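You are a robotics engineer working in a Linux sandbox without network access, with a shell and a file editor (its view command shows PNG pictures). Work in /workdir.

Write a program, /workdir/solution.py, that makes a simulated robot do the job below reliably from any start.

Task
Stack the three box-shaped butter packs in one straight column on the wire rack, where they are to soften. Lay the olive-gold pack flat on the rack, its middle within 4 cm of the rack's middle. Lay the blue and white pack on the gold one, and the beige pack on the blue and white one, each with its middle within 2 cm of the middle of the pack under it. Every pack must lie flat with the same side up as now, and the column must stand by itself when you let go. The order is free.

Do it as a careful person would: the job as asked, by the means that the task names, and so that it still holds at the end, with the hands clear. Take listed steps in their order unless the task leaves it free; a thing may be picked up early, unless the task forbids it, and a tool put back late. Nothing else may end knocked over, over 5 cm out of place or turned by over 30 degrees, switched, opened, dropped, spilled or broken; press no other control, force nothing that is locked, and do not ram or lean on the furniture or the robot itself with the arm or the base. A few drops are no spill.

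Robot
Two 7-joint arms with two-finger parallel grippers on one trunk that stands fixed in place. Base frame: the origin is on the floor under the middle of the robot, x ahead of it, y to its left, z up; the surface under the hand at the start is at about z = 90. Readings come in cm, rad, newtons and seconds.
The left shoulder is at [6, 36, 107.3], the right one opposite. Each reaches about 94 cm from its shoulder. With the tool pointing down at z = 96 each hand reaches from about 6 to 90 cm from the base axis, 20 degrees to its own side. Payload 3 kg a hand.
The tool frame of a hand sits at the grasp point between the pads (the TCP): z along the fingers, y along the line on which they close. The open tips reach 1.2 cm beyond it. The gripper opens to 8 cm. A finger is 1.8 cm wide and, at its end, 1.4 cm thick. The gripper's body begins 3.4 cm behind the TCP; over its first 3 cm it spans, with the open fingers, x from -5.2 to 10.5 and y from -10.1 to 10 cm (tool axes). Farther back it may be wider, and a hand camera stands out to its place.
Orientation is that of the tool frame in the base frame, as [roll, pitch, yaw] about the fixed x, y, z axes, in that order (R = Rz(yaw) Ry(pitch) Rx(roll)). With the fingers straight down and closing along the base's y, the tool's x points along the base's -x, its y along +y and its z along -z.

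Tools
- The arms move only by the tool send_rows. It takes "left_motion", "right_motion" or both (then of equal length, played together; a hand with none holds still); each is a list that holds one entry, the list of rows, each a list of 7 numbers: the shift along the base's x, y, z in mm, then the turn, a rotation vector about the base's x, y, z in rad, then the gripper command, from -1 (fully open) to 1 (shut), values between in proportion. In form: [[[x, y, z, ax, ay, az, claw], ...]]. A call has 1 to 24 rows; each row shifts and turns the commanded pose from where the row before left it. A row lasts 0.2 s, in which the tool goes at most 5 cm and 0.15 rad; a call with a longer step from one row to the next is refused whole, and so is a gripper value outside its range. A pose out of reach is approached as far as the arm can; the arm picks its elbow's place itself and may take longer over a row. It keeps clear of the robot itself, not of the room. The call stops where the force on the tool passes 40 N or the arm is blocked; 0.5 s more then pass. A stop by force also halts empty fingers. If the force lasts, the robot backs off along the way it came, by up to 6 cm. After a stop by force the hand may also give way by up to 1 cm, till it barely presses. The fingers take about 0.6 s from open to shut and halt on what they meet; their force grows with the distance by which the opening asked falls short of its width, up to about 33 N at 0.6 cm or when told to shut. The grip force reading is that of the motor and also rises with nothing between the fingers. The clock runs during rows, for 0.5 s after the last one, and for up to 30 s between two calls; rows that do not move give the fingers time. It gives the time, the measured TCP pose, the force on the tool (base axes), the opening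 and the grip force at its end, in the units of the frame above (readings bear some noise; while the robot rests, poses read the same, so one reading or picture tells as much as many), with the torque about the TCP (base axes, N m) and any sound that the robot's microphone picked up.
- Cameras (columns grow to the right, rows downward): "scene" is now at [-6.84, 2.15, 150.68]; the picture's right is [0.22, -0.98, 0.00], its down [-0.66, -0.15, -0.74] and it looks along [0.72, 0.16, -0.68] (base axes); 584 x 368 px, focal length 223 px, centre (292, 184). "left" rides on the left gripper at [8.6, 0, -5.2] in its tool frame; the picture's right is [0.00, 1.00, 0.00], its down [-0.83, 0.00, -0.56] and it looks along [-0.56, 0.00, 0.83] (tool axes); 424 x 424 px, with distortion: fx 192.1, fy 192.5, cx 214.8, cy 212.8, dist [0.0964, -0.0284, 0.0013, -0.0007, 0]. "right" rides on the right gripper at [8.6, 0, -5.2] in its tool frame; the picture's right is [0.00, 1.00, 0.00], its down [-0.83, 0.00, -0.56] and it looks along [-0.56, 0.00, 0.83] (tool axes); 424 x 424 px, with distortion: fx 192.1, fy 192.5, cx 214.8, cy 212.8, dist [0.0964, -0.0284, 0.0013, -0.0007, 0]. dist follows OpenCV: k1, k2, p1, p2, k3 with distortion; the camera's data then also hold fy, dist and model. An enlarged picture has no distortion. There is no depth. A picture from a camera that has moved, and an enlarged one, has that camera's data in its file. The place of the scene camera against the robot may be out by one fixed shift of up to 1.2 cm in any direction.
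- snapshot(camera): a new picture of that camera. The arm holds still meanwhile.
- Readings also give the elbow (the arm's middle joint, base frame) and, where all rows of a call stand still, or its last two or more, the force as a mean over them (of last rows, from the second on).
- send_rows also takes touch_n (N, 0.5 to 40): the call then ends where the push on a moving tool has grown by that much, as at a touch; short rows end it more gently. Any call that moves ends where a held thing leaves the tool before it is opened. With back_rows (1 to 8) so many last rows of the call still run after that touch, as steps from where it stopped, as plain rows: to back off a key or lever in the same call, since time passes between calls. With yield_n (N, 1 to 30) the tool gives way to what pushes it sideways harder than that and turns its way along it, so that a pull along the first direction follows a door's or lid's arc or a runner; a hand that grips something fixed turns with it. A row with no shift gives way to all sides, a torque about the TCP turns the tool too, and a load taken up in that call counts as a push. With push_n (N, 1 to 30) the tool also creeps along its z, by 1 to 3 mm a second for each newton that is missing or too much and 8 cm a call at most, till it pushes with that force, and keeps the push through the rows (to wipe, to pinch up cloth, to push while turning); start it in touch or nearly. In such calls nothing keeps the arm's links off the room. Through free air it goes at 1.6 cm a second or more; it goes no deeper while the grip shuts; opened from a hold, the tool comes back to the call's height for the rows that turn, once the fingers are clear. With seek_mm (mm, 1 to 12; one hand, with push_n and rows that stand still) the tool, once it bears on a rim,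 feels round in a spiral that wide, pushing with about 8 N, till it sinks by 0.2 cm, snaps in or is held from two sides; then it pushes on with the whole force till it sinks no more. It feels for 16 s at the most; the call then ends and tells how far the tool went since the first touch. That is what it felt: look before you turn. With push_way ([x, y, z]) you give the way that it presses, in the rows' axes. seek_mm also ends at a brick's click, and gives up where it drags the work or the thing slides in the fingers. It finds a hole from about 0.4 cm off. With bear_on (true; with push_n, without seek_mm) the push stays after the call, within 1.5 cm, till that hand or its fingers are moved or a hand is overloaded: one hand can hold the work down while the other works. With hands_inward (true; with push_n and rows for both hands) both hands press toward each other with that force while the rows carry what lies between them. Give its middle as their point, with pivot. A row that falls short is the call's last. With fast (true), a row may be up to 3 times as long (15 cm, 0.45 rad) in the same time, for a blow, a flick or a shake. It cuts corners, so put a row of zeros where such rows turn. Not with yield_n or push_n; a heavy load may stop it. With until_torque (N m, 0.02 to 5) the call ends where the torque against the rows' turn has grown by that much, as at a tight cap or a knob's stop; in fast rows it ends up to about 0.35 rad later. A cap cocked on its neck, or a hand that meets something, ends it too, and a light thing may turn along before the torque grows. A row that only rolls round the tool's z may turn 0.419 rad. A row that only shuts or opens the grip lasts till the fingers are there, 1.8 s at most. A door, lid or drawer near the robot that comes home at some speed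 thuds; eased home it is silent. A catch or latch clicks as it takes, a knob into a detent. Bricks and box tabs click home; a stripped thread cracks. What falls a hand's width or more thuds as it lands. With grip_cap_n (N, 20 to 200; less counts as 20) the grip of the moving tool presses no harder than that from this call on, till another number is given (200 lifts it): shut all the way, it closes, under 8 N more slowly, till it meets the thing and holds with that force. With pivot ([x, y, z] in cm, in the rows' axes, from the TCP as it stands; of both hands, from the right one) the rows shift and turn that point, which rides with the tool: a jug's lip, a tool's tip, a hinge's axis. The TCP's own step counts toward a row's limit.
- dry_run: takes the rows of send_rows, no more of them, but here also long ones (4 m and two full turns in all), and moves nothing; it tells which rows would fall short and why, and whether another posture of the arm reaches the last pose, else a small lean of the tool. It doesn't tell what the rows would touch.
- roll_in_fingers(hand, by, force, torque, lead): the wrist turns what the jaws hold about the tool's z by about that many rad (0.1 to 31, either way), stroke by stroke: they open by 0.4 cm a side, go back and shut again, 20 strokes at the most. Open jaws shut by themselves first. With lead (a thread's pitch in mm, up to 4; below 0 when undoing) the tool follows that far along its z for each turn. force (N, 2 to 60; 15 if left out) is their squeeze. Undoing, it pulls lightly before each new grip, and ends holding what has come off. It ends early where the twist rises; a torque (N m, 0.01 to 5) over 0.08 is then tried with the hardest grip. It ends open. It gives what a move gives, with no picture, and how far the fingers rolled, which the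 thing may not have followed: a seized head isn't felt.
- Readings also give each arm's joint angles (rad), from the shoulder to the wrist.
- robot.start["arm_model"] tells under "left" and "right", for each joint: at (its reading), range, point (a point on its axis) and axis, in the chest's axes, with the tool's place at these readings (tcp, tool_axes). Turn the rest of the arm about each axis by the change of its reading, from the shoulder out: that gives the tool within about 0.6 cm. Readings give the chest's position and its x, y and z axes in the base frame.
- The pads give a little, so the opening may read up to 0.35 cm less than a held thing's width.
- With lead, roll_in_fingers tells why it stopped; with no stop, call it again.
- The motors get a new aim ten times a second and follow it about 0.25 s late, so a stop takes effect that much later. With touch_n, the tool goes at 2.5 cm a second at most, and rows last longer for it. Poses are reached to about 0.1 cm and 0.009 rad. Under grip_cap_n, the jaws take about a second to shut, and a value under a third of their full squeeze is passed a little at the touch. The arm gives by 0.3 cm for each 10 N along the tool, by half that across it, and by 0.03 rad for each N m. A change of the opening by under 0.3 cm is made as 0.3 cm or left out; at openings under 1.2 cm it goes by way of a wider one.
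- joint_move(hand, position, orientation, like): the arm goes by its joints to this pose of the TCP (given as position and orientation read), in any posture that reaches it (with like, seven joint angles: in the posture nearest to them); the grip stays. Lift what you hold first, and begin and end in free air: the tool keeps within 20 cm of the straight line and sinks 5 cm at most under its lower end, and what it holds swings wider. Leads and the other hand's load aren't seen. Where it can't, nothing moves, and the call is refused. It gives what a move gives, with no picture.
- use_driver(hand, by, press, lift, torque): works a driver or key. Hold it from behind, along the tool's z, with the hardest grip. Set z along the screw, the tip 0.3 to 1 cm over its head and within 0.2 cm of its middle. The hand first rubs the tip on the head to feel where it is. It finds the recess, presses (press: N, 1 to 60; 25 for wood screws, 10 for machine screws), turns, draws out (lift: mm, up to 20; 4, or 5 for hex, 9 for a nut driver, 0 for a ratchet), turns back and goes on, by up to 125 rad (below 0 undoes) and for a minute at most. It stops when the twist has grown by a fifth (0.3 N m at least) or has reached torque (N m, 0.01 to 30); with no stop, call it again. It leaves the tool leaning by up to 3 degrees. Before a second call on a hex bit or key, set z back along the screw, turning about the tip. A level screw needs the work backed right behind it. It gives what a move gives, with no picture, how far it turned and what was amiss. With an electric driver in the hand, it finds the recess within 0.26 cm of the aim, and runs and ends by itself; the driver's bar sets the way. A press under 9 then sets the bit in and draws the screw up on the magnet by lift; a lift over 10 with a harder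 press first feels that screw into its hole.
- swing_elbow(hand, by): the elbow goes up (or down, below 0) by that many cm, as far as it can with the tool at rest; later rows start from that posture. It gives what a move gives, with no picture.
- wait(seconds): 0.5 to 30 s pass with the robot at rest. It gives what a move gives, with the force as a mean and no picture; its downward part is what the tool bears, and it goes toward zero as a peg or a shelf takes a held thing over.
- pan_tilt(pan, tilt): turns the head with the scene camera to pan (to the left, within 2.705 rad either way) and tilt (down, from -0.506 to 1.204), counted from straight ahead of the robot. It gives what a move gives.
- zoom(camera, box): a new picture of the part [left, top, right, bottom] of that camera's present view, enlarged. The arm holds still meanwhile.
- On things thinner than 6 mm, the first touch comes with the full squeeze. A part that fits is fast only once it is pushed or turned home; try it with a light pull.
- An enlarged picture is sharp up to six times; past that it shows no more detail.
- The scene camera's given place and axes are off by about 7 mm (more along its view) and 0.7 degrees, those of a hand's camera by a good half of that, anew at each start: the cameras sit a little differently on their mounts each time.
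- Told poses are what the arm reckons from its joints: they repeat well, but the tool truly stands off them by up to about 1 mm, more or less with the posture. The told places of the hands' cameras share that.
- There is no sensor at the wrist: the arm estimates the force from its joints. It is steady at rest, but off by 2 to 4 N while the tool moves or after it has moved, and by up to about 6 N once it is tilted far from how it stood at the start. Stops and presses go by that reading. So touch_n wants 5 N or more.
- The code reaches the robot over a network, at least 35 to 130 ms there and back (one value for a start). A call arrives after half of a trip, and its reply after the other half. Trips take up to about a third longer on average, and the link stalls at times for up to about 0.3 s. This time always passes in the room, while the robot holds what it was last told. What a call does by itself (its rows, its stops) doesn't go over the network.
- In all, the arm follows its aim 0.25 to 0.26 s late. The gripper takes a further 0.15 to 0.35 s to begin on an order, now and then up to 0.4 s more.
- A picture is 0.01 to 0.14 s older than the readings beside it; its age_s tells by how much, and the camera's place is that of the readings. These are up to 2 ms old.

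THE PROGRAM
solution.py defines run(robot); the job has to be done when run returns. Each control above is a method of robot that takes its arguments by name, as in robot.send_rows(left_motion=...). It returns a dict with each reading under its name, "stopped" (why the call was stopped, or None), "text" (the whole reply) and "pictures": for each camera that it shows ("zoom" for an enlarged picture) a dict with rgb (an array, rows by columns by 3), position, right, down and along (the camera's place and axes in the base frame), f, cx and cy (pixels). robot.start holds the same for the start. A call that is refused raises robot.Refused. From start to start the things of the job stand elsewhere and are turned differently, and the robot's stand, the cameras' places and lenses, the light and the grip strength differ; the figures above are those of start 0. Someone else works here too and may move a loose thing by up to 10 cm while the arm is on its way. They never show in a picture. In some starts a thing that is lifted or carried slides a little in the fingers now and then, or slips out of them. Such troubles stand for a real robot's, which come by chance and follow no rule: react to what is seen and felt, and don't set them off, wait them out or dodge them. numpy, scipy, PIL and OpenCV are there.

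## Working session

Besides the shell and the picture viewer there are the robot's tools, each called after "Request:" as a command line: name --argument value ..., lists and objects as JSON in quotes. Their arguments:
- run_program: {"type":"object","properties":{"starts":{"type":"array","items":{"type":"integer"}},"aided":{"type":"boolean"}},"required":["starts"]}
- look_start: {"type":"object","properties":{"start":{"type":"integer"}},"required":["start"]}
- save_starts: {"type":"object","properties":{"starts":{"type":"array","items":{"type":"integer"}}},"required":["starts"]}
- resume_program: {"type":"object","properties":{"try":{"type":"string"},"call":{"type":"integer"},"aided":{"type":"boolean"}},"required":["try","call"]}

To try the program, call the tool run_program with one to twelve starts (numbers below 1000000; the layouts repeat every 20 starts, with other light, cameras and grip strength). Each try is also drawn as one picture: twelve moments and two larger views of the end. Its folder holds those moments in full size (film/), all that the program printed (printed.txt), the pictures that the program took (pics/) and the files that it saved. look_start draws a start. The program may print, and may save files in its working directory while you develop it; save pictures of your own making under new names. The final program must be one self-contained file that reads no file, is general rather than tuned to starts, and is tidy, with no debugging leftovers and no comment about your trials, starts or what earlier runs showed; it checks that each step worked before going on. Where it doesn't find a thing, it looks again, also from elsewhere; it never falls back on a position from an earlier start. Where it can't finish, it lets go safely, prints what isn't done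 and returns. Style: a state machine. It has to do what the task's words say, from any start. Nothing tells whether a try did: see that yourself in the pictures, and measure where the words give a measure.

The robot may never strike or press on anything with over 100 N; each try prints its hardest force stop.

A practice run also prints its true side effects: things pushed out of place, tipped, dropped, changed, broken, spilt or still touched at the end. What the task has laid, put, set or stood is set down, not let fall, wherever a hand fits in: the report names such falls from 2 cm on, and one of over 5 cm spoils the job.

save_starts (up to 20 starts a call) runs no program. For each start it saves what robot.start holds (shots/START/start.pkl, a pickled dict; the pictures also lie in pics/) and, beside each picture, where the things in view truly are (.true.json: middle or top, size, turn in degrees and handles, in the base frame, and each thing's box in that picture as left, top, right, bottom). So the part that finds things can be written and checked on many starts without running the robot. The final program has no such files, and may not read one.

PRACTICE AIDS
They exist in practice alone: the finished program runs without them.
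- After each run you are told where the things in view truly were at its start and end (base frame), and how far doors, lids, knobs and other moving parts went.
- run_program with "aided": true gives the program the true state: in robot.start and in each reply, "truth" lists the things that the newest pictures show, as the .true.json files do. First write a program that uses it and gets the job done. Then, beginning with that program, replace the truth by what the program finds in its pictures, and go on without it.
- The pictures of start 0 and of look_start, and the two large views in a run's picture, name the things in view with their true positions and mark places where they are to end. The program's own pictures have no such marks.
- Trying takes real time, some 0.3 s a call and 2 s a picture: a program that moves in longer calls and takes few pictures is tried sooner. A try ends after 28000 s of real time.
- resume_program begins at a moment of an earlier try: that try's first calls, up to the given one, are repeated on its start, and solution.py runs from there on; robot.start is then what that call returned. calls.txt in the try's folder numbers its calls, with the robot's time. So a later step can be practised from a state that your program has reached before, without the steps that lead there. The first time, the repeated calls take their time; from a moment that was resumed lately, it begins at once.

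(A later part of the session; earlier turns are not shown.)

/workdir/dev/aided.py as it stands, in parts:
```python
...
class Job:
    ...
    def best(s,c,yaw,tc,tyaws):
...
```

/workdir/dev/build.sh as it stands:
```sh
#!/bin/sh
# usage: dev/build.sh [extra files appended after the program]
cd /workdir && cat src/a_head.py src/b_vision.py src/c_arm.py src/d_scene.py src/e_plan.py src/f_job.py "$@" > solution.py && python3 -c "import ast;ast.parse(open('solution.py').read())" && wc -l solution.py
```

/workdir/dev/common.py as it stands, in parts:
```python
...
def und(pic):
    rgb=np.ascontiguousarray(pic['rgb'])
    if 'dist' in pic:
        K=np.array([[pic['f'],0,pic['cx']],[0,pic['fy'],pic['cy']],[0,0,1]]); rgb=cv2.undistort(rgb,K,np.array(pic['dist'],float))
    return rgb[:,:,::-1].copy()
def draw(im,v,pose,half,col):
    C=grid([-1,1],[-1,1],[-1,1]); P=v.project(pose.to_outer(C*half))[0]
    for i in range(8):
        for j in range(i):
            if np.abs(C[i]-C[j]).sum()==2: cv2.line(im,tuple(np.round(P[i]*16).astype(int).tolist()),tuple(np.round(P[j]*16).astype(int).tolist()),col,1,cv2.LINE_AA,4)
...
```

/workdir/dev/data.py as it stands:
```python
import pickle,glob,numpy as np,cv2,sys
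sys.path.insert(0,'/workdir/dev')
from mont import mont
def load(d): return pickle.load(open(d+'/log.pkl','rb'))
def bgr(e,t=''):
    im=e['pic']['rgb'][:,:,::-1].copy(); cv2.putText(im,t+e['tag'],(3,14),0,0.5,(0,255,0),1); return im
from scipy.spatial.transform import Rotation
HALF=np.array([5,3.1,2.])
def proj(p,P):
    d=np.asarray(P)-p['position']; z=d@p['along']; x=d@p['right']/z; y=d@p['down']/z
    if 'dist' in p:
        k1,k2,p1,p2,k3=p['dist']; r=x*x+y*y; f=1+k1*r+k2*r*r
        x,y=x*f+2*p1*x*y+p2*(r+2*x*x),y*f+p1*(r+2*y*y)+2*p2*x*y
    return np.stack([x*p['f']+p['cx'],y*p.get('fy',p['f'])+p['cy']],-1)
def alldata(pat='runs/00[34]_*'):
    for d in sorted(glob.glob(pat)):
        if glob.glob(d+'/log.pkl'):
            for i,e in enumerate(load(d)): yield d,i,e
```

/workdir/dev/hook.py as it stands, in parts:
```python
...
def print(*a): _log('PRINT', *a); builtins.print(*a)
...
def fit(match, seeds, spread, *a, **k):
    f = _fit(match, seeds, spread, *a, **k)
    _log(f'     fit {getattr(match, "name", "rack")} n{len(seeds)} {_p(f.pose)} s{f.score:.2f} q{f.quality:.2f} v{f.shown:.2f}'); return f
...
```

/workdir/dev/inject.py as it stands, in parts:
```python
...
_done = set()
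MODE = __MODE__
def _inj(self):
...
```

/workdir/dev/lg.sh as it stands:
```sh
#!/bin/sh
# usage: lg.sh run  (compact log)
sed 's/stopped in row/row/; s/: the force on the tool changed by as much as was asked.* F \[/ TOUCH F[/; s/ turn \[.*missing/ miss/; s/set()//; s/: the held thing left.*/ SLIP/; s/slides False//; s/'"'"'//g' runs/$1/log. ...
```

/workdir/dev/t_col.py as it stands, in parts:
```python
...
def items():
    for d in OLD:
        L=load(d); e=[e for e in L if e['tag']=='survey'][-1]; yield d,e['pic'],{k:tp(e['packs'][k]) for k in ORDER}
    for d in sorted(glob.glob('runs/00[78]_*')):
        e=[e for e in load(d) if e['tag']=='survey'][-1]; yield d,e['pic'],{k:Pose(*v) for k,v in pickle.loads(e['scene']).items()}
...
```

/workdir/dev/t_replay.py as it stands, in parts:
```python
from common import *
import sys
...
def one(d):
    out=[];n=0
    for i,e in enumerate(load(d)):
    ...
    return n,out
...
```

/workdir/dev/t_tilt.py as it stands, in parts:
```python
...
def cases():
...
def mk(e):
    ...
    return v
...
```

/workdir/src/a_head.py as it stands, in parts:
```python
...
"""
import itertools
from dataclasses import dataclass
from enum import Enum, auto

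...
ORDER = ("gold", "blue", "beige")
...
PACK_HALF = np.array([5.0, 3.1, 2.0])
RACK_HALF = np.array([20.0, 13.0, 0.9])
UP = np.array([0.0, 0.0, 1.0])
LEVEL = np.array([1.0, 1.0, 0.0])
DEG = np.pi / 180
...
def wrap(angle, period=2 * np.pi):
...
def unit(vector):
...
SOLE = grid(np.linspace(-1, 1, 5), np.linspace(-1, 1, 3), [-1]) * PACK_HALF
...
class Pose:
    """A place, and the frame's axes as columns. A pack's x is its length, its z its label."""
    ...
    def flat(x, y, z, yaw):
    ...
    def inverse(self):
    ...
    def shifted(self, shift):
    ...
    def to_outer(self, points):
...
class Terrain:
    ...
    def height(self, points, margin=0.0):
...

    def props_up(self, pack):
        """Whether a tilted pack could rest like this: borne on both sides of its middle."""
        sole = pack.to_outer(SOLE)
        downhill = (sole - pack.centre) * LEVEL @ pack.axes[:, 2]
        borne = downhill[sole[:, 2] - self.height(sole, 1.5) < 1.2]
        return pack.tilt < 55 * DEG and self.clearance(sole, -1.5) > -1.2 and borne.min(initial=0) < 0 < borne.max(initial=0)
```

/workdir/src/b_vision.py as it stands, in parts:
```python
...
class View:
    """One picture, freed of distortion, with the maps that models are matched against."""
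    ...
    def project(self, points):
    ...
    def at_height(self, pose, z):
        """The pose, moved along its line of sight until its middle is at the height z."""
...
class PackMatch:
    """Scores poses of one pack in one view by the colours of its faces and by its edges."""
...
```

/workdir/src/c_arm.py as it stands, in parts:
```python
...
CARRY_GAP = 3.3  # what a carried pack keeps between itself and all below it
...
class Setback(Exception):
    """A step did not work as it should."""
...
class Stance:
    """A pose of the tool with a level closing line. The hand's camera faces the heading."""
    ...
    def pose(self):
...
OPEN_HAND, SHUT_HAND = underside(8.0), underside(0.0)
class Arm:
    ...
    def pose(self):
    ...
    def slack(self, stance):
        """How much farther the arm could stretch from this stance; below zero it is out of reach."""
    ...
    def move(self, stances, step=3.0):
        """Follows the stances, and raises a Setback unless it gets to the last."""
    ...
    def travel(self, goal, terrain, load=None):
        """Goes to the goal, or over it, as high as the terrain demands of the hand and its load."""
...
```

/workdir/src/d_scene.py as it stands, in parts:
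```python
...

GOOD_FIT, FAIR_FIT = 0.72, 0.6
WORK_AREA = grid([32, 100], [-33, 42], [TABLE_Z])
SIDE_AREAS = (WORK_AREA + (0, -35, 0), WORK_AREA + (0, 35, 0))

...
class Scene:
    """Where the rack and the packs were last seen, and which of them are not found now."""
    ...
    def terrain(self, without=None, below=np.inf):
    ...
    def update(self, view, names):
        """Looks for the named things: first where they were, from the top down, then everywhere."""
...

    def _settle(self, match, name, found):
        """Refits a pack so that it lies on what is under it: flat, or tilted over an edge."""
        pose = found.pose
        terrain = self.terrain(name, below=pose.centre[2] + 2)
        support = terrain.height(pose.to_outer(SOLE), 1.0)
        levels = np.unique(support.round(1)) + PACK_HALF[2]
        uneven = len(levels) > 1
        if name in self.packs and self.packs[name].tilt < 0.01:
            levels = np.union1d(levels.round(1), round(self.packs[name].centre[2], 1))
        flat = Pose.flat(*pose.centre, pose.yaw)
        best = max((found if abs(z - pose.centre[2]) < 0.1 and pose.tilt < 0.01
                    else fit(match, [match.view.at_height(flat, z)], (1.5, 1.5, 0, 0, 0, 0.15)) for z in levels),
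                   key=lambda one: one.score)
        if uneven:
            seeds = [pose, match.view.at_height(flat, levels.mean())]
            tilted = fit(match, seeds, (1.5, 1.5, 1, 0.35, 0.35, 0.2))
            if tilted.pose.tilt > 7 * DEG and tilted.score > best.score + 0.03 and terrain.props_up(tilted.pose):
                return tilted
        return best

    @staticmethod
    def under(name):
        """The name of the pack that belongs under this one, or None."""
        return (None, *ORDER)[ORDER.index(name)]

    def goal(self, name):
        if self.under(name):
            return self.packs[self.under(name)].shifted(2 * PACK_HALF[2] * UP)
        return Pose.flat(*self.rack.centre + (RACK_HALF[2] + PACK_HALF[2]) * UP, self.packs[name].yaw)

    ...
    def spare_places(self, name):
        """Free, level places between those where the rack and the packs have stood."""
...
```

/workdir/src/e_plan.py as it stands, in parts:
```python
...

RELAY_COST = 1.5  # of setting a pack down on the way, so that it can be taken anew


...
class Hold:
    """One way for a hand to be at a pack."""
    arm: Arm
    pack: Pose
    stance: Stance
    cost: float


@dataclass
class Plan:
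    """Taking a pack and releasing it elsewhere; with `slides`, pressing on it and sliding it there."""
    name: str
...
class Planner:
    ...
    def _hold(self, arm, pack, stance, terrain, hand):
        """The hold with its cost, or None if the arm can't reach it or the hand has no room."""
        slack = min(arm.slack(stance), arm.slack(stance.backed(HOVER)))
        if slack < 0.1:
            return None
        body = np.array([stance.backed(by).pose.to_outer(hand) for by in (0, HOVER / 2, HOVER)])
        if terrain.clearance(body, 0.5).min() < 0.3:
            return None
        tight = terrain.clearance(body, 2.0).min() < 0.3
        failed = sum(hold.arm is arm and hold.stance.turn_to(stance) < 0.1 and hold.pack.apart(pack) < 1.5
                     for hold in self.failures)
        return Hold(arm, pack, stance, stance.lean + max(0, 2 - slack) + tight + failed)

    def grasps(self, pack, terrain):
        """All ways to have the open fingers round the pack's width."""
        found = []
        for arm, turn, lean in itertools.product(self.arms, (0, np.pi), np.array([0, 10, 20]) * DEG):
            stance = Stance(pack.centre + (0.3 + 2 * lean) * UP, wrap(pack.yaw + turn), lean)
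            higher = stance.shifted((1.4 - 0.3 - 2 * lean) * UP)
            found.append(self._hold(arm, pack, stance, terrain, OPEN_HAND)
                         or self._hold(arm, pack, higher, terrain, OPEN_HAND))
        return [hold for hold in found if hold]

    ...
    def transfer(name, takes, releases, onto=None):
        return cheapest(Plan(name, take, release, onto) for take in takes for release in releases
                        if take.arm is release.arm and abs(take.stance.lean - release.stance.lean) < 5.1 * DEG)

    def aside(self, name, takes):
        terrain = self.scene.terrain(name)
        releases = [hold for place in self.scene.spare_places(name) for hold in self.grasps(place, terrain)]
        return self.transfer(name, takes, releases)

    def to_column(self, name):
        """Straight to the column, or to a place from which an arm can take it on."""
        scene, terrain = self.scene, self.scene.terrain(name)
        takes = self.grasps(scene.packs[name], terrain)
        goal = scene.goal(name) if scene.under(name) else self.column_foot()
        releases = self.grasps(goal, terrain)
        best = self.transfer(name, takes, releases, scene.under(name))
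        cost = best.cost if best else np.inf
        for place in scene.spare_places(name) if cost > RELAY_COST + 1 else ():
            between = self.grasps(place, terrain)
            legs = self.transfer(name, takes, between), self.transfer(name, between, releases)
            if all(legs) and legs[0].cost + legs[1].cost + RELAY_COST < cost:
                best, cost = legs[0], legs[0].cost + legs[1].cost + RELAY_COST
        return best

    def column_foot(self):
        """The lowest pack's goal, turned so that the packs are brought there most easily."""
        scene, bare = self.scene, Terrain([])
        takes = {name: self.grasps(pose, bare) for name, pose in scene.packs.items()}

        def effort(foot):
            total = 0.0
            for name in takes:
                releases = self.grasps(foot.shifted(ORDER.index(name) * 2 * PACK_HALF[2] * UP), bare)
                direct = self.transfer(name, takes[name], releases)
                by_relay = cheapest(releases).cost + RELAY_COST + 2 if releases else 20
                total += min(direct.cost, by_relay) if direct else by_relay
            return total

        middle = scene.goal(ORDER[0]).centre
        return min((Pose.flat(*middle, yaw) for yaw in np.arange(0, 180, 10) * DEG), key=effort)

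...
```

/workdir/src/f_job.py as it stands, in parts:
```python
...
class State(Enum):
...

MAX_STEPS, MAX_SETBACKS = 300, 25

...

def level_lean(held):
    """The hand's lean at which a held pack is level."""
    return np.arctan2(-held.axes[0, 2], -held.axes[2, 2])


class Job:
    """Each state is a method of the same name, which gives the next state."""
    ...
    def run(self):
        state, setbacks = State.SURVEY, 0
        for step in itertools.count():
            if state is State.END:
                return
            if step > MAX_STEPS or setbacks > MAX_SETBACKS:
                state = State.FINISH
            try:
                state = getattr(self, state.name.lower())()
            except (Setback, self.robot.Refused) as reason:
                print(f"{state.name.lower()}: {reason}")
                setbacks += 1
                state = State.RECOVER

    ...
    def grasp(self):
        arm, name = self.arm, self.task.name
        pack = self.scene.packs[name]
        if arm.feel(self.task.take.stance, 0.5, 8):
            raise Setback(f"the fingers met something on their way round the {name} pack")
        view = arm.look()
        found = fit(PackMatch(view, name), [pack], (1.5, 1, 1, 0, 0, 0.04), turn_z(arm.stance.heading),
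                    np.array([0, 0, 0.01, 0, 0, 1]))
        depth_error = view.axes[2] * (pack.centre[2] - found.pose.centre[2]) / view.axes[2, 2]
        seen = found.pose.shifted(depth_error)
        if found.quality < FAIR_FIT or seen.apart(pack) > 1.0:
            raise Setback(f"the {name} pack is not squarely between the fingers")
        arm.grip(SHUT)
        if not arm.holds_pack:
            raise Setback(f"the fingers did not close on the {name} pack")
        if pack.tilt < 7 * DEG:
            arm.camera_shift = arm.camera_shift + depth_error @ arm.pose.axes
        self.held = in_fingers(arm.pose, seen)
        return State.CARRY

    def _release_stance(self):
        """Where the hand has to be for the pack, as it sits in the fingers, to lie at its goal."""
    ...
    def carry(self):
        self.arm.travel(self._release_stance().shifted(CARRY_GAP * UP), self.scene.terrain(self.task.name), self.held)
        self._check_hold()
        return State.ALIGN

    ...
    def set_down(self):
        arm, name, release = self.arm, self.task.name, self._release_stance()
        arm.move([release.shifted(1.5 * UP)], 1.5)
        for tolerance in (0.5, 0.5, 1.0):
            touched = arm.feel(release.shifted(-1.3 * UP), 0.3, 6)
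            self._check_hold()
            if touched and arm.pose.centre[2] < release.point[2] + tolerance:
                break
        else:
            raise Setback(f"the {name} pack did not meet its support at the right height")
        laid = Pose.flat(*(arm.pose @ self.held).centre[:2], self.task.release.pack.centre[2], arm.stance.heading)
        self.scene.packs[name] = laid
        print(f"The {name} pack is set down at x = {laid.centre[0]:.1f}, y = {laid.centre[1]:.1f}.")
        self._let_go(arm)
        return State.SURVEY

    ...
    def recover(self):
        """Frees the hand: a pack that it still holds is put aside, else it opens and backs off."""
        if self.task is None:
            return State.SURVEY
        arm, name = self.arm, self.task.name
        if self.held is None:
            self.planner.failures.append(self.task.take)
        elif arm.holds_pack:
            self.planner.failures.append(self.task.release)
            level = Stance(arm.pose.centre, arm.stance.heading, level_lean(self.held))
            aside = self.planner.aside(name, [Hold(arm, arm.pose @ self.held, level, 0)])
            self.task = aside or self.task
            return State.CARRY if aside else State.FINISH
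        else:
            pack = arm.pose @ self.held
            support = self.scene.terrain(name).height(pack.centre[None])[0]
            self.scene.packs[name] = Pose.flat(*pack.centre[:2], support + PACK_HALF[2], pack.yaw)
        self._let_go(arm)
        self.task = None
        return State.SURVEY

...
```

```bash
cd /workdir && python3 - <<'E'
def sub(f,a,b):
    s=open(f).read(); assert s.count(a)==1,(f,a,s.count(a)); open(f,'w').write(s.replace(a,b))
s=open('src/a_head.py').read(); i=s.index('\n    def props_up'); open('src/a_head.py','w').write(s[:i])
sub('src/a_head.py','import itertools\n','import itertools\nfrom collections import Counter\n')
sub('src/d_scene.py','''        terrain = self.terrain(name, below=pose.centre[2] + 2)
        support = terrain.height(pose.to_outer(SOLE), 1.0)
''','''        support = self.terrain(name, below=pose.centre[2] + 2).height(pose.to_outer(SOLE), 1.0)
''')
sub('src/d_scene.py','''            seeds = [pose, match.view.at_height(flat, levels.mean())]
            tilted = fit(match, seeds, (1.5, 1.5, 1, 0.35, 0.35, 0.2))
            if tilted.pose.tilt > 7 * DEG and tilted.score > best.score + 0.03 and terrain.props_up(tilted.pose):
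''','''            seed = match.view.at_height(flat, support.min() + 1.5 * PACK_HALF[2])
            tilted = fit(match, [seed], (1.5, 1.5, 0, 0.35, 0.35, 0.2), stiffness=np.array([0, 0, 0, 0.1, 0.1, 0]),
                         floor=support.min())
            if tilted.pose.tilt > 7 * DEG and tilted.score > best.score + 0.03:
''')
f='src/e_plan.py'
sub(f,'''RELAY_COST = 1.5  # of setting a pack down on the way, so that it can be taken anew
''','''LEANS = {0.0, 0.17, 0.35}  # a leaning hand reaches farther
RELAY_COST = 1.5  # of setting a pack down on the way, so that it can be taken anew


def level_lean(held):
    """The hand's lean at which a pack with this pose in the tool's frame is level."""
    return np.arctan2(-held.axes[0, 2], -held.axes[2, 2])
''')
sub(f,'''    stance: Stance
    cost: float

''','''    stance: Stance
    cost: float

    def __post_init__(self):
        self.level = round(level_lean(self.stance.pose.inverse() @ self.pack), 2)

''')
sub(f,'''stance.lean + max(0, 2 - slack)''','''abs(stance.lean) + max(0, 2 - slack)''')
sub(f,'''    def grasps(self, pack, terrain):
        """All ways to have the open fingers round the pack's width."""
        found = []
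        for arm, turn, lean in itertools.product(self.arms, (0, np.pi), np.array([0, 10, 20]) * DEG):
            stance = Stance(pack.centre + (0.3 + 2 * lean) * UP, wrap(pack.yaw + turn), lean)
            higher = stance.shifted((1.4 - 0.3 - 2 * lean) * UP)
            found.append(self._hold(arm, pack, stance, terrain, OPEN_HAND)
                         or self._hold(arm, pack, higher, terrain, OPEN_HAND))
''','''    def grasps(self, pack, terrain, leans=LEANS):
        """All ways to have the open fingers round the pack's width."""
        found = []
        for arm, turn, lean in itertools.product(self.arms, (0, np.pi), sorted(leans)):
            deep, shallow = (Stance(pack.centre + rise * UP, wrap(pack.yaw + turn), lean)
                             for rise in (0.3 + 2 * abs(lean), 1.4))
            found.append(self._hold(arm, pack, deep, terrain, OPEN_HAND)
                         or self._hold(arm, pack, shallow, terrain, OPEN_HAND))
''')
sub(f,'''abs(take.stance.lean - release.stance.lean) < 5.1 * DEG)''','''take.level == release.level)''')
sub(f,'''        terrain = self.scene.terrain(name)
        releases = [hold for place in self.scene.spare_places(name) for hold in self.grasps(place, terrain)]
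''','''        terrain, leans = self.scene.terrain(name), {take.level for take in takes}
        releases = [hold for place in self.scene.spare_places(name) for hold in self.grasps(place, terrain, leans)]
''')
sub(f,'''        releases = self.grasps(goal, terrain)
''','''        leans = LEANS | {take.level for take in takes}
        releases = self.grasps(goal, terrain, leans)
''')
sub(f,'''between = self.grasps(place, terrain)''','''between = self.grasps(place, terrain, leans)''')
sub(f,'''takes = {name: self.grasps(pose, bare) for name, pose in scene.packs.items()}''','''takes = {name: self.grasps(Pose.flat(*pose.centre, pose.yaw), bare) for name, pose in scene.packs.items()}''')
f='src/f_job.py'
sub(f,'''

def level_lean(held):
    """The hand's lean at which a held pack is level."""
    return np.arctan2(-held.axes[0, 2], -held.axes[2, 2])
''','')
sub(f,'MAX_STEPS, MAX_SETBACKS = 300, 25','MAX_STEPS, MAX_SETBACKS, MAX_REPEATS = 300, 25, 6')
sub(f,'''        state, setbacks = State.SURVEY, 0
''','''        state, setbacks, visits = State.SURVEY, 0, Counter()
''')
sub(f,'''            try:
                state = getattr(self, state.name.lower())()
''','''            if state in (State.SURVEY, State.RECOVER):
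                visits.clear()
            visits[state] += 1
            try:
                if visits[state] > MAX_REPEATS:
                    raise Setback("the measurements do not settle")
                state = getattr(self, state.name.lower())()
''')
sub(f,'''        self.arm.travel(self._release_stance().shifted(CARRY_GAP * UP), self.scene.terrain(self.task.name), self.held)
''','''        release = self._release_stance()
        if self.arm.slack(release) < -0.6:
            raise Setback(f"the {self.task.name} pack can't be brought to its place in this grip")
        self.arm.travel(release.shifted(CARRY_GAP * UP), self.scene.terrain(self.task.name), self.held)
''')
sub(f,'''        arm.move([release.shifted(1.5 * UP)], 1.5)
        for tolerance in (0.5, 0.5, 1.0):
''','''        arm.move([release.shifted(2.5 * UP)], 1.5)
        for tolerance in (0.5, 0.5, 1.0 if self.task.onto else 2.0):
''')
sub(f,'''            level = Stance(arm.pose.centre, arm.stance.heading, level_lean(self.held))
            aside = self.planner.aside(name, [Hold(arm, arm.pose @ self.held, level, 0)])
''','''            aside = self.planner.aside(name, [Hold(arm, arm.pose @ self.held, arm.stance, 0)])
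''')
E
OMP_NUM_THREADS=1 python3 dev/t_replay.py 'runs/00[89]_*'; OMP_NUM_THREADS=1 python3 dev/t_find.py; sed "s/__MODE__/dict(gold='rim', blue='rim', beige='rim')/" dev/inject.py > dev/inj_now.py && dev/build.sh dev/hook.py dev/inj_now.py
```

```text
80 surveys
runs/008_start18 27 ['blue', 'beige'] ['beige'] set() {'gold': '(60.6,21.6,93.8 y90 t0)>(60.9,21.4,93.8 y90 t0)', 'blue': '(62.7,25.6,97.8 y24 t0)>(60.9,21.7,97.8 y90 t0)', 'beige': '(57.0,0.0,92.0 y-90 t0)>(56.7,0.3,92.0 y-90 t0)'}
runs/008_start2 24 [] ['gold', 'blue', 'beige'] set() {'gold': '(69.5,17.7,93.8 y-80 t0)>(68.5,17.5,94.4 y-81 t9)', 'blue': '(70.1,19.0,97.8 y-80 t0)>(69.3,18.0,97.8 y-81 t0)', 'beige': '(70.1,19.0,101.8 y-80 t0)>(69.8,18.3,101.8 y-82 t0)'}
all moved 244 bad 1
first 88 bad 0
hover 94 bad 3
hover moved 27 bad 1
track 376 bad 0
004_start2 46 hover beige 2.0 (array([-1.8,  0.8,  0. ]), 0)
004_start3 9 all moved gold 3.2 (array([-2.3,  0.3,  2.2]), 0)
004_start5 16 hover blue 1.5 (array([-0.2,  1.5,  0. ]), 0)
006_start11 10 hover blue 1.4 (array([ 1.4, -0.4,  0. ]), 0)
006_start13 29 hover moved beige 16.0 (array([11.8, 10.6,  1.8]), 23)
1197 solution.py
```

```bash
cd /workdir && cat > dev/t_one.py <<'E'
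from common import *
import sys
def P(p): return f'({p.centre[0]:.1f},{p.centre[1]:.1f},{p.centre[2]:.1f} y{p.yaw/DEG:.0f} t{p.tilt/DEG:.0f})'
_fit=fit
def fit(m,seeds,*a,**k):
    f=_fit(m,seeds,*a,**k); print('  fit',getattr(m,'name','rack'),len(seeds),P(f.pose),f's{f.score:.2f} q{f.quality:.2f} v{f.shown:.2f}',k.get('floor')); return f
_pm=PackMatch.__init__
def _pmi(self,view,name,blocks=()): _pm(self,view,name,blocks); self.name=name
PackMatch.__init__=_pmi
e=load(sys.argv[1])[int(sys.argv[2])]
T={k:Pose(*v) for k,v in pickle.loads(e['scene']).items()}; print({k:P(p) for k,p in T.items()})
s=Scene(); s.rack=T['rack']; s.packs={k:T[k] for k in ORDER}; s.missing=set()
v=View(e['pic'],e['shift'],e['turn']); s.update(v,('rack',*ORDER))
im=und(e['pic'])
for k in ORDER: draw(im,v,s.packs[k],PACK_HALF,(0,255,0))
draw(im,v,s.rack,RACK_HALF,(0,255,255)); cv2.imwrite('dev/a.png',cv2.resize(im,None,fx=1.6,fy=1.6))
E
OMP_NUM_THREADS=1 python3 dev/t_one.py runs/008_start2 24
```

```text
{'gold': '(69.5,17.7,93.8 y-80 t0)', 'blue': '(70.1,19.0,97.8 y-80 t0)', 'beige': '(70.1,19.0,101.8 y-80 t0)', 'rack': '(70.2,18.8,90.9 y4 t0)'}
```

```bash
cd /workdir && sed -i 's/^_pm=PackMatch.__init__/import common; common.fit=fit\n_pm=PackMatch.__init__/' dev/t_one.py && OMP_NUM_THREADS=1 python3 dev/t_one.py runs/008_start2 24; tail -5 runs/008_start2/log.txt | cut -c1-200
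```

```text
{'gold': '(69.5,17.7,93.8 y-80 t0)', 'blue': '(70.1,19.0,97.8 y-80 t0)', 'beige': '(70.1,19.0,101.8 y-80 t0)', 'rack': '(70.2,18.8,90.9 y4 t0)'}
  fit rack 1 (72.7,19.4,88.9 y4 t0) s0.77 q0.82 v0.87 None
  fit beige 1 (69.8,18.3,101.8 y-82 t0) s0.79 q0.81 v1.00 None
  fit blue 1 (69.3,18.0,97.8 y-81 t0) s0.58 q0.79 v0.44 None
  fit gold 1 (69.0,17.6,93.8 y-81 t0) s0.55 q0.72 v0.40 None
  fit gold 1 (69.0,17.6,93.8 y-81 t0) s0.55 q0.72 v0.40 None
  fit gold 20 (88.1,21.9,92.0 y8 t0) s0.47 q0.58 v0.24 None
  fit gold 1 (81.4,23.0,92.0 y110 t0) s0.48 q0.35 v0.18 None
  fit gold 20 (82.2,49.9,92.0 y18 t0) s0.42 q0.44 v1.00 None
  fit gold 20 (90.1,38.1,92.0 y152 t0) s0.40 q0.42 v1.00 None
  fit gold 20 (85.1,21.1,93.8 y9 t0) s0.47 q0.57 v0.24 None
  fit gold 1 (78.7,22.2,93.8 y109 t0) s0.48 q0.34 v0.19 None
  fit gold 20 (79.4,47.7,93.8 y26 t0) s0.40 q0.42 v1.00 None
  fit gold 20 (86.9,36.9,93.8 y133 t0) s0.41 q0.43 v1.00 None
  fit gold 1 (69.0,17.7,93.8 y-78 t0) s0.55 q0.72 v0.44 None
  fit gold 1 (69.5,18.8,101.8 y-82 t0) s0.49 q0.35 v0.32 None
  fit gold 1 (64.6,17.2,97.8 y-73 t0) s0.51 q0.57 v0.77 None
  fit gold 1 (73.9,21.3,105.8 y-74 t0) s0.36 q0.39 v0.84 None
  fit gold 1 (70.1,18.0,93.8 y-81 t0) s0.56 q0.86 v0.36 None
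  fit gold 1 (59.0,15.1,101.8 y-80 t0) s0.46 q0.49 v1.00 None
  fit gold 1 (68.5,17.5,94.4 y-81 t9) s0.63 q0.81 v0.63 91.80000000000001
    cpu 3.7
 151.1 PLAN
    beige left [77.2,-4.3,93.0 h-90 l20] -> [69.8,18.2,102.8 h-80 l20] onto blue slides False cost 1.72
 151.1 FINISH
PRINT The column stands on the rack.
```

View /workdir/dev/a.png

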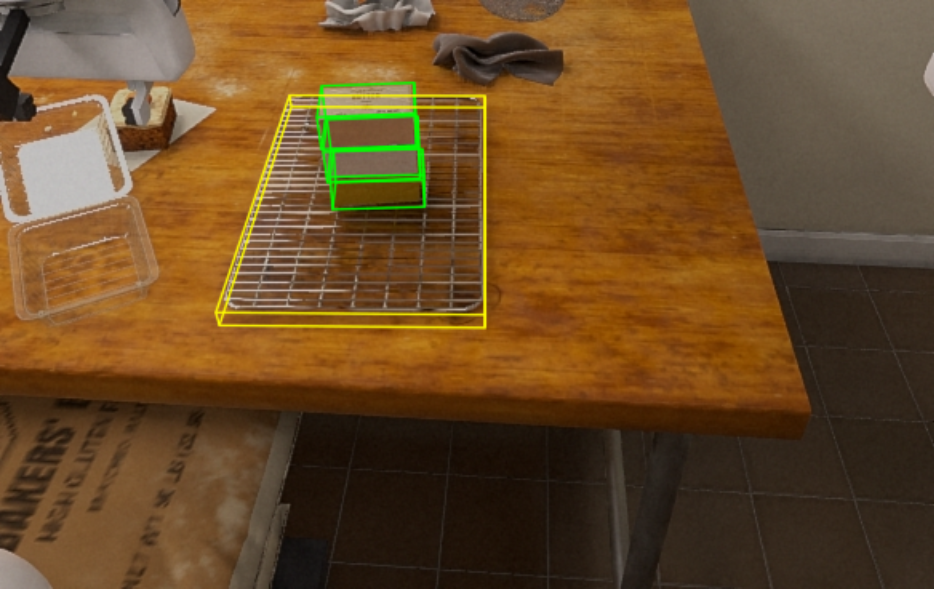

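```bash
cd /workdir && python3 - <<'E'
s=open('src/d_scene.py').read()
i=s.index('    def _settle('); j=s.index('    @staticmethod\n    def under')
s=s[:i]+'''    def _support(self, name, pose):
        """The heights of what is under the points of a pack's sole."""
        return self.terrain(name, below=pose.centre[2] + 2).height(pose.to_outer(SOLE), 1.0)

    def _settle(self, match, name, found):
        """Refits a pack so that it lies on what is under it: flat, or tilted over an edge."""
        pose, view = found.pose, match.view
        support, flat = self._support(name, pose), Pose.flat(*pose.centre, pose.yaw)
        levels = set((support + PACK_HALF[2]).round(1))
        if name in self.packs and self.packs[name].tilt < 0.01:
            levels.add(round(self.packs[name].centre[2], 1))
        best = max((found if abs(z - pose.centre[2]) < 0.1 and pose.tilt < 0.01
                    else fit(match, [view.at_height(flat, z)], (1.5, 1.5, 0, 0, 0, 0.15)) for z in sorted(levels)),
                   key=lambda one: one.score)
        if np.ptp(support) > 1:
            tilted = fit(match, [view.at_height(flat, support.min() + 3)], (1.5, 1.5, 0, 0.35, 0.35, 0.2),
                         stiffness=np.array([0, 0, 0, 0.1, 0.1, 0]), floor=support.min())
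            propped = np.cov(self._support(name, tilted.pose), tilted.pose.to_outer(SOLE)[:, 2])[0, 1] > 0.05
            if propped and tilted.pose.tilt > 7 * DEG and tilted.score > best.score + 0.03:
                return tilted
        return best

'''+s[j:]
open('src/d_scene.py','w').write(s)
E
OMP_NUM_THREADS=1 python3 dev/t_replay.py 'runs/00[89]_*' | cut -c1-250; dev/build.sh dev/hook.py dev/inj_now.py
```

```text
80 surveys
runs/008_start18 27 ['blue', 'beige'] ['beige'] set() {'gold': '(60.6,21.6,93.8 y90 t0)>(60.9,21.4,93.8 y90 t0)', 'blue': '(62.7,25.6,97.8 y24 t0)>(60.9,21.7,97.8 y90 t0)', 'beige': '(57.0,0.0,92.0 y-90 t0)>(56.7,0.3,92.0 y-90 t0)'}
1199 solution.py
```

Request:
run_program --starts '[112,119,117,116]' --aided true

```text
start 112: the program ran to its end; ended at 160 s after 88 calls; force stops 0; side effects: none; picture: runs/011_start112/film.png
truly, at the start (base frame, cm): butter pack middle [51.0, -10.0, 92.0], turned -90.0 degrees; cooling rack top [70.9, 15.5, 91.8], turned -7.0 degrees; butter pack middle [64.0, -10.0, 92.0], turned -90.0 degrees; butter pack middle [77.0, -10.0, 92.0], turned -90.0 degrees; cooling rack middle [70.9, 15.5, 90.9], turned -7.0 degrees; clear cake box middle [55.2, 41.2, 91.8], turned -60.0 degrees; cake box lid middle [69.1, 49.2, 94.3], turned to 162.0 degrees (shut 0.0, open 162.0); pumpkin cake middle [82.3, 45.3, 92.5]
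truly, at the end (base frame, cm): butter pack middle [70.2, 15.9, 93.8], turned -110.0 degrees; butter pack middle [70.3, 16.1, 97.8], turned -111.0 degrees; butter pack middle [70.4, 16.3, 101.8], turned -110.0 degrees; clear cake box middle [55.2, 41.2, 91.8], turned -60.0 degrees; cake box lid middle [69.1, 49.2, 94.3], turned to 162.0 degrees (shut 0.0, open 162.0); cooling rack middle [70.9, 15.5, 90.9], turned -7.0 degrees; pumpkin cake middle [82.3, 45.3, 92.5]; paper square middle [83.3, 47.0, 90.1], its own corners [[78.4, 55.8, 90.0], [74.0, 43.9, 90.0], [88.7, 37.8, 90.0], [89.0, 51.7, 90.5]], 100% lying open
truly, parts that move: cake box lid turns from 0 (shut) to 162 (open) degrees: 162 at the start, 162 to 162 on the way, 162 at the end
carry: injected drop
The gold pack is set down at x = 70.5, y = 16.5.
carry: injected drop
The blue pack is set down at x = 70.5, y = 16.6.
carry: injected drop
The beige pack is set down at x = 70.6, y = 16.8.
The column stands on the rack.

start 119: the program ran to its end; ended at 201 s after 122 calls; force stops 0; side effects: none; picture: runs/011_start119/film.png
truly, at the start (base frame, cm): butter pack middle [51.0, -10.0, 92.0], turned -90.0 degrees; cooling rack top [66.4, 14.7, 91.8], turned 0.0 degrees; butter pack middle [64.0, -10.0, 92.0], turned -90.0 degrees; butter pack middle [77.0, -10.0, 92.0], turned -90.0 degrees; cooling rack middle [66.4, 14.7, 90.9], turned 0.0 degrees; clear cake box middle [55.2, 41.2, 91.8], turned -60.0 degrees; cake box lid middle [69.1, 49.2, 94.3], turned to 162.0 degrees (shut 0.0, open 162.0); pumpkin cake middle [82.3, 45.3, 92.5]
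truly, at the end (base frame, cm): butter pack middle [65.9, 14.0, 93.8], turned -91.0 degrees; cooling rack top [66.4, 14.7, 91.8], turned 0.0 degrees; butter pack middle [65.9, 14.0, 97.8], turned -91.0 degrees; butter pack middle [65.5, 13.9, 101.8], turned -88.0 degrees; clear cake box middle [55.2, 41.2, 91.8], turned -60.0 degrees; cake box lid middle [69.1, 49.2, 94.3], turned to 162.0 degrees (shut 0.0, open 162.0); cooling rack middle [66.4, 14.7, 90.9], turned 0.0 degrees; pumpkin cake middle [82.3, 45.3, 92.5]; paper square middle [83.3, 47.0, 90.1], its own corners [[78.4, 55.8, 90.0], [74.0, 43.9, 90.0], [88.7, 37.8, 90.0], [89.0, 51.7, 90.5]], 100% lying open
truly, parts that move: cake box lid turns from 0 (shut) to 162 (open) degrees: 162 at the start, 162 to 162 on the way, 162 at the end
carry: injected drop
carry: stopped in row 5 (left hand): the held thing left the tool; the commanded pose is now the measured one
plan: the measurements do not settle
The gold pack is set down at x = 65.8, y = 13.7.
carry: stopped in row 5 (left hand): the held thing left the tool; the commanded pose is now the measured one
The blue pack is set down at x = 65.9, y = 13.6.
carry: injected drop
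The beige pack is set down at x = 65.6, y = 13.4.
The column stands on the rack.

start 117: the program ran to its end; ended at 222 s after 126 calls; force stops 0; side effects: none; picture: runs/011_start117/film.png
truly, at the start (base frame, cm): butter pack middle [56.0, -10.0, 92.0], turned -90.0 degrees; cooling rack top [74.0, 13.5, 91.8], turned 7.0 degrees; butter pack middle [69.0, -10.0, 92.0], turned -90.0 degrees; butter pack middle [82.0, -10.0, 92.0], turned -90.0 degrees; clear cake box middle [60.2, 41.2, 91.8], turned -60.0 degrees; cooling rack middle [74.0, 13.5, 90.9], turned 7.0 degrees; cake box lid middle [74.0, 49.2, 94.3], turned to 162.0 degrees (shut 0.0, open 162.0)
truly, at the end (base frame, cm): butter pack middle [73.4, 12.6, 93.8], turned -121.0 degrees; cooling rack top [74.0, 13.5, 91.8], turned 7.0 degrees; butter pack middle [73.6, 12.8, 97.8], turned -120.0 degrees; butter pack middle [73.7, 12.4, 101.8], turned -121.0 degrees; clear cake box middle [60.2, 41.2, 91.8], turned -60.0 degrees; cake box lid middle [74.0, 49.2, 94.3], turned to 162.0 degrees (shut 0.0, open 162.0); cooling rack middle [74.0, 13.5, 90.9], turned 7.0 degrees
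truly, parts that move: cake box lid turns from 0 (shut) to 162 (open) degrees: 162 at the start, 162 to 162 on the way, 162 at the end
carry: injected drop
Sliding the gold pack to where it can be gripped.
Sliding the gold pack to where it can be gripped.
The gold pack is set down at x = 73.7, y = 12.9.
carry: injected drop
The blue pack is set down at x = 74.0, y = 13.0.
carry: injected drop
The beige pack is set down at x = 67.1, y = -10.0.
The beige pack is set down at x = 73.7, y = 12.5.
The column stands on the rack.

start 116: the program ran to its end; ended at 232 s after 124 calls; force stops 0; side effects: none; picture: runs/011_start116/film.png
truly, at the start (base frame, cm): butter pack middle [56.0, -10.0, 92.0], turned -90.0 degrees; cooling rack top [73.6, 12.7, 91.8], turned -176.0 degrees; butter pack middle [69.0, -10.0, 92.0], turned -90.0 degrees; butter pack middle [82.0, -10.0, 92.0], turned -90.0 degrees; cooling rack middle [73.6, 12.7, 90.9], turned -176.0 degrees; clear cake box middle [60.2, 41.2, 91.8], turned -60.0 degrees
truly, at the end (base frame, cm): butter pack middle [73.0, 12.1, 93.8], turned -110.0 degrees; cooling rack top [73.6, 12.7, 91.8], turned -176.0 degrees; butter pack middle [73.1, 12.1, 97.8], turned -110.0 degrees; butter pack middle [73.1, 11.9, 101.8], turned -109.0 degrees; clear cake box middle [60.2, 41.2, 91.8], turned -60.0 degrees; cake box lid middle [74.0, 49.2, 94.3], turned to 162.0 degrees (shut 0.0, open 162.0); cooling rack middle [73.6, 12.7, 90.9], turned -176.0 degrees
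truly, parts that move: cake box lid turns from 0 (shut) to 162 (open) degrees: 162 at the start, 162 to 162 on the way, 162 at the end
carry: injected drop
Sliding the gold pack to where it can be gripped.
The gold pack is set down at x = 73.2, y = 12.6.
carry: stopped in row 4 (left hand): the held thing left the tool; the commanded pose is now the measured one
The blue pack is set down at x = 73.3, y = 12.8.
carry: injected drop
The beige pack is set down at x = 67.1, y = -10.0.
carry: stopped in row 10 (left hand): the held thing left the tool; the commanded pose is now the measured one
The beige pack is set down at x = 73.1, y = 11.6.
The column stands on the rack.
```

```bash
cd /workdir && dev/lg.sh 011_start119 | sed -n '/INJECT gold/,/do not settle/p' | grep -v "fit \|   pic\|APPROACH\|PLAN$" | awk '/truth/{if($0==last)next; last=$0}1' | sed "s/, blue: .*//; s/), (.*//" | cut -c1-120 | tail -22; echo; dev/lg.sh 011_start117 | sed -n '/INJECT gold/,/is set down/p' | grep -v "fit \|   pic\|APPROACH\|PLAN$" | awk '/truth/{if($0==last)next; last=$0}1' | sed "s/, beige: .*//; s/), (.*//" | cut -c1-130 | head -32
```

```text
      truth [([57.3, -1.6, 93.1], -90.0, 13
    held [-0.44 -0.    0.24] 11.5 cam [ 0.01  0.   -0.02] goal (65.8,13.7,93.8 y90 t0)
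  48.4 CARRY
    send [58.5,0.6,100.3 h-89 l2] {} row 5 (left hand) SLIP
      truth [([57.2, -1.5, 93.1], -88.0, 13
PRINT carry: row 5 (left hand) SLIP
  49.8 RECOVER
  53.2 SURVEY
    {gold: (58.0,-2.4,92.0 y-99 t0)
    gold left [58.0,-2.4,92.3 h-99 l0] -> [65.8,13.7,94.1 h-90 l0] onto None  cost 1.87
    {gold: (57.4,-0.0,93.8 y-87 t0)
    gold left [57.4,-0.0,94.1 h-87 l0] -> [65.8,13.7,94.1 h-90 l0] onto None  cost 0.26
    {gold: (57.7,-1.8,93.2 y-85 t12)
    gold left [57.7,-1.8,93.5 h-85 l0] -> [65.8,13.7,94.5 h-90 l11] onto None  cost 0.53
    {gold: (57.5,0.0,93.8 y-90 t0)
    gold left [57.5,0.0,94.1 h-90 l0] -> [65.8,13.7,94.1 h-90 l0] onto None  cost 0.25
    {gold: (57.8,-1.8,93.2 y-85 t12)
    gold left [57.8,-1.8,93.5 h-85 l0] -> [65.8,13.7,94.5 h-90 l11] onto None  cost 0.53
    {gold: (57.5,0.1,93.8 y-89 t0)
    gold left [57.5,0.1,94.1 h-89 l0] -> [65.8,13.7,94.1 h-90 l0] onto None  cost 0.25
    {gold: (57.8,-1.8,93.2 y-85 t13)
PRINT plan: the measurements do not settle

INJECT gold rim 2.5 [62.5,-3.9,99.6 h-103 l0]
PRINT carry: injected drop
  30.4 RECOVER
      truth [([62.2, -4.8, 93.1], -105.0, 11
  32.5 SURVEY
    {gold: (62.3,-5.2,93.0 y-103 t11), blue: (68.9,-10.4,92.0 y87 t0)
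    gold right [61.0,-5.9,96.2 h-16 l0] -> [54.0,-9.9,96.2 h-16 l0] onto None slides True cost 0.50
    {gold: (62.2,-5.2,92.0 y-107 t0), blue: (68.9,-10.4,92.0 y87 t0)
    gold right [61.5,-6.5,95.2 h-16 l0] -> [57.5,-13.5,95.2 h-16 l0] onto None slides True cost 2.17
    {gold: (62.2,-5.1,92.0 y-108 t0), blue: (68.9,-10.4,92.0 y87 t0)
  43.2 SLIDE
PRINT Sliding the gold pack to where it can be gripped.
    send [61.5,-6.4,96.3 h-17 l0] {touch_n: 5} row 19 (right hand) TOUCH F[-2.4, -0.5, 2.8] op 0.0
    send [57.5,-13.2,95.2 h-17 l0] {push_n: 8, push_way: [0, 0, -1]} None F [2.3, 4.1, 8.6] op 0.0
      truth [([60.1, -7.8, 92.0], -88.0, 0
  55.6 SURVEY
    {gold: (60.0,-8.2,92.0 y-89 t0), blue: (68.5,-10.5,92.0 y90 t0)
    gold right [58.7,-8.9,95.2 h-18 l0] -> [55.2,-10.9,95.2 h-18 l0] onto None slides True cost 0.44
    {gold: (59.6,-8.3,92.0 y-88 t0), blue: (68.5,-10.5,92.0 y90 t0)
  62.4 SLIDE
PRINT Sliding the gold pack to where it can be gripped.
    send [58.3,-8.9,95.2 h-17 l0] {touch_n: 5} row 22 (right hand) TOUCH F[-0.8, 0.0, 2.6] op 0.0
    send [55.0,-10.9,95.2 h-16 l0] {push_n: 8, push_way: [0, 0, -1]} None F [1.5, 3.3, 7.1] op 0.0
      truth [([57.0, -9.7, 92.0], -88.0, 0
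  73.7 SURVEY
    {gold: (57.0,-10.0,92.0 y-89 t0), blue: (68.8,-10.4,92.0 y90 t0)
    gold left [57.0,-10.0,92.3 h-89 l0] -> [73.6,12.8,94.1 h-120 l0] onto None  cost 1.14
    {gold: (57.1,-9.2,92.0 y-87 t0), blue: (68.8,-10.4,92.0 y90 t0)
    gold left [57.1,-9.2,92.3 h-87 l0] -> [73.6,12.8,94.1 h-120 l0] onto None  cost 0.53
    {gold: (57.1,-9.2,92.0 y-86 t0), blue: (68.8,-10.4,92.0 y90 t0)
  82.8 GRASP
    send [57.0,-9.2,92.4 h-86 l0] {touch_n: 8} None F [0.3, 1.7, 0.8] op 8.0
```

```bash
cd /workdir && dev/lg.sh 011_start119 | sed -n '/INJECT gold/,/do not settle/p' | grep -v "truth\|n20\|fit blue\|fit beige\|fit rack" | sed "s/, blue: .*//" | tail -34 | cut -c1-110; dev/lg.sh 011_start117 | sed -n '/INJECT gold/,/SLIDE/p' | grep -v "truth\|n20\|fit blue\|fit beige\|fit rack" | sed "s/, blue: .*//" | tail -9 | cut -c1-110
```

```text
     fit gold n1 (57.8,-1.0,92.0 y-85 t0) s0.64 q0.69 v0.99
     fit gold n1 (57.5,0.0,93.8 y-90 t0) s0.72 q0.76 v1.00
     fit gold n1 (57.9,2.6,96.0 y-88 t0) s0.57 q0.61 v1.00
     fit gold n1 (57.5,-1.5,92.6 y-88 t7) s0.71 q0.77 v1.00
    {gold: (57.5,0.0,93.8 y-90 t0)
  65.6 PLAN
    gold left [57.5,0.0,94.1 h-90 l0] -> [65.8,13.7,94.1 h-90 l0] onto None  cost 0.25
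  65.6 APPROACH
   pic 15
     fit gold n1 (57.5,-0.4,93.8 y-86 t0) s0.69 q0.73 v1.00
     fit gold n1 (57.8,-1.0,92.0 y-86 t0) s0.66 q0.70 v0.99
     fit gold n1 (58.0,3.4,96.0 y-89 t0) s0.58 q0.61 v1.00
     fit gold n1 (57.8,-1.8,93.2 y-85 t12) s0.76 q0.80 v1.00
    {gold: (57.8,-1.8,93.2 y-85 t12)
  67.3 PLAN
    gold left [57.8,-1.8,93.5 h-85 l0] -> [65.8,13.7,94.5 h-90 l11] onto None  cost 0.53
  67.3 APPROACH
   pic 16
     fit gold n1 (57.8,-1.8,93.2 y-85 t12) s0.76 q0.79 v1.00
     fit gold n1 (57.8,-1.0,92.0 y-85 t0) s0.64 q0.69 v0.99
     fit gold n1 (57.5,0.1,93.8 y-89 t0) s0.70 q0.75 v1.00
     fit gold n1 (57.9,2.7,96.0 y-88 t0) s0.57 q0.61 v1.00
     fit gold n1 (57.5,-1.5,92.5 y-87 t6) s0.69 q0.74 v1.00
    {gold: (57.5,0.1,93.8 y-89 t0)
  68.9 PLAN
    gold left [57.5,0.1,94.1 h-89 l0] -> [65.8,13.7,94.1 h-90 l0] onto None  cost 0.25
  68.9 APPROACH
   pic 17
     fit gold n1 (57.4,-0.4,93.8 y-87 t0) s0.70 q0.73 v1.00
     fit gold n1 (57.7,-1.1,92.0 y-86 t0) s0.66 q0.70 v0.99
     fit gold n1 (58.0,3.4,96.0 y-88 t0) s0.57 q0.60 v1.00
     fit gold n1 (57.8,-1.8,93.2 y-85 t13) s0.77 q0.80 v1.00
    {gold: (57.8,-1.8,93.2 y-85 t13)
PRINT plan: the measurements do not settle
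    gold right [61.5,-6.5,95.2 h-16 l0] -> [57.5,-13.5,95.2 h-16 l0] onto None slides True cost 2.17
  41.5 APPROACH
   pic 10
     fit gold n1 (62.2,-5.1,92.0 y-108 t0) s0.76 q0.80 v1.00
     fit gold n1 (61.5,-4.8,93.8 y-107 t0) s0.65 q0.70 v1.00
     fit gold n1 (61.2,-4.0,96.0 y-113 t0) s0.51 q0.54 v0.98
     fit gold n1 (62.0,-5.0,92.6 y-106 t6) s0.83 q0.86 v1.00
    {gold: (62.2,-5.1,92.0 y-108 t0)
  43.2 SLIDE
```

```bash
cd /workdir && cat > dev/t_tilt2.py <<'E'
from t_tilt import *
def one(c):
    d,i,e,k,c,yaw,tilt=c; v=mk(e); out=[]
    u=v.project(c)[0]
    if u.min()<20 or (u>np.array(v.depth.shape[::-1])-20).any(): return []
    T={n:Pose(*x) for n,x in pickle.loads(e['scene']).items()}
    for z in(92,93.8):
        s=Scene(); s.rack=T['rack']; s.packs={n:T[n] for n in ORDER}; s.missing=set(); s.packs[k]=Pose.flat(*c[:2],z,yaw*DEG); s.update(v,[k]); p=s.packs[k]
        out.append((d[9:],i,e['tag'][:3],k,z,tilt,round(p.tilt/DEG),round(float(np.linalg.norm(p.centre-c)),1),k in s.missing))
    return out
if __name__=='__main__':
    R=sum(mp.Pool(2).map(one,list(cases())),[])
    for t in('sur','app'):
        A=np.array([r[5:9] for r in R if r[2]==t],float); print(t,len(A),'flat',(A[:,1]==0).sum(),'tilt err',np.percentile(abs(A[:,0]-A[:,1]),[50,90,100]),'pos',np.percentile(A[:,2],[50,90,100]),'missing',A[:,3].sum())
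    print(*[r for r in R if r[2]=='app' and abs(r[5]-r[6])>6][:12],sep='\n')
E
OMP_NUM_THREADS=1 python3 dev/t_tilt2.py 'runs/01[01]_*' | head -2
python3 - <<'E'
def sub(f,a,b):
    s=open(f).read(); assert s.count(a)==1,(f,a,s.count(a)); open(f,'w').write(s.replace(a,b))
s=open('src/d_scene.py').read()
i=s.index('        if np.ptp(support) > 1:'); j=s.index('    @staticmethod\n    def under')
s=s[:i]+'''        tilted = self._fit_tilted(match, name, flat) if np.ptp(support) > 1 else None
        return tilted if tilted and tilted.score > best.score + 0.03 else best

    def _fit_tilted(self, match, name, flat):
        """Fits a pack with one edge on the lower and its sole on the higher of two supports."""
        support = self._support(name, flat)
        uphill = unit((support - support.mean()) @ flat.to_outer(SOLE) * LEVEL)
        tip = Rotation.from_rotvec(min(np.ptp(support) / 7.5, 0.6) * np.cross(uphill, UP)).as_matrix()
        seed = match.view.at_height(Pose(flat.centre, tip @ flat.axes), support.min() + 3.2)
        found = fit(match, [seed], (1.5, 1.5, 0, 0.25, 0.25, 0.2), stiffness=np.array([0, 0, 0, 0.3, 0.3, 0]),
                    floor=support.min())
        propped = np.cov(self._support(name, found.pose), found.pose.to_outer(SOLE)[:, 2])[0, 1] > 0.05
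        return found if propped and found.pose.tilt > TILTED else None

'''+s[j:]
s=s.replace('pack.tilt < 7 * DEG','pack.tilt < TILTED').replace('GOOD_FIT, FAIR_FIT = 0.72, 0.6\n','GOOD_FIT, FAIR_FIT = 0.72, 0.6\nTILTED = 6 * DEG\n')
open('src/d_scene.py','w').write(s)
sub('src/f_job.py','pack.tilt < 7 * DEG','pack.tilt < TILTED')
E
OMP_NUM_THREADS=1 python3 dev/t_tilt2.py 'runs/01[01]_*'
```

```text
sur 44 flat 8 tilt err [ 3. 13. 13.] pos [0.9  1.67 1.8 ] missing 0.0
app 116 flat 15 tilt err [ 1. 11. 14.] pos [0.7 1.2 2.6] missing 0.0
sur 44 flat 12 tilt err [ 2.5 13.  14. ] pos [0.95 1.7  1.8 ] missing 0.0
app 116 flat 7 tilt err [ 1.  4. 13.] pos [0.7 0.9 1.8] missing 0.0
('start116', 35, 'app', 'beige', 93.8, 13, 20, 0.7, False)
('start117', 9, 'app', 'gold', 92, 11, 0, 1.2, False)
('start117', 10, 'app', 'gold', 92, 11, 0, 1.1, False)
('start119', 7, 'app', 'gold', 92, 13, 0, 1.6, False)
('start119', 7, 'app', 'gold', 93.8, 13, 0, 1.6, False)
('start119', 9, 'app', 'gold', 92, 13, 0, 1.8, False)
('start119', 14, 'app', 'gold', 92, 13, 0, 1.7, False)
('start119', 14, 'app', 'gold', 93.8, 13, 0, 1.7, False)
```

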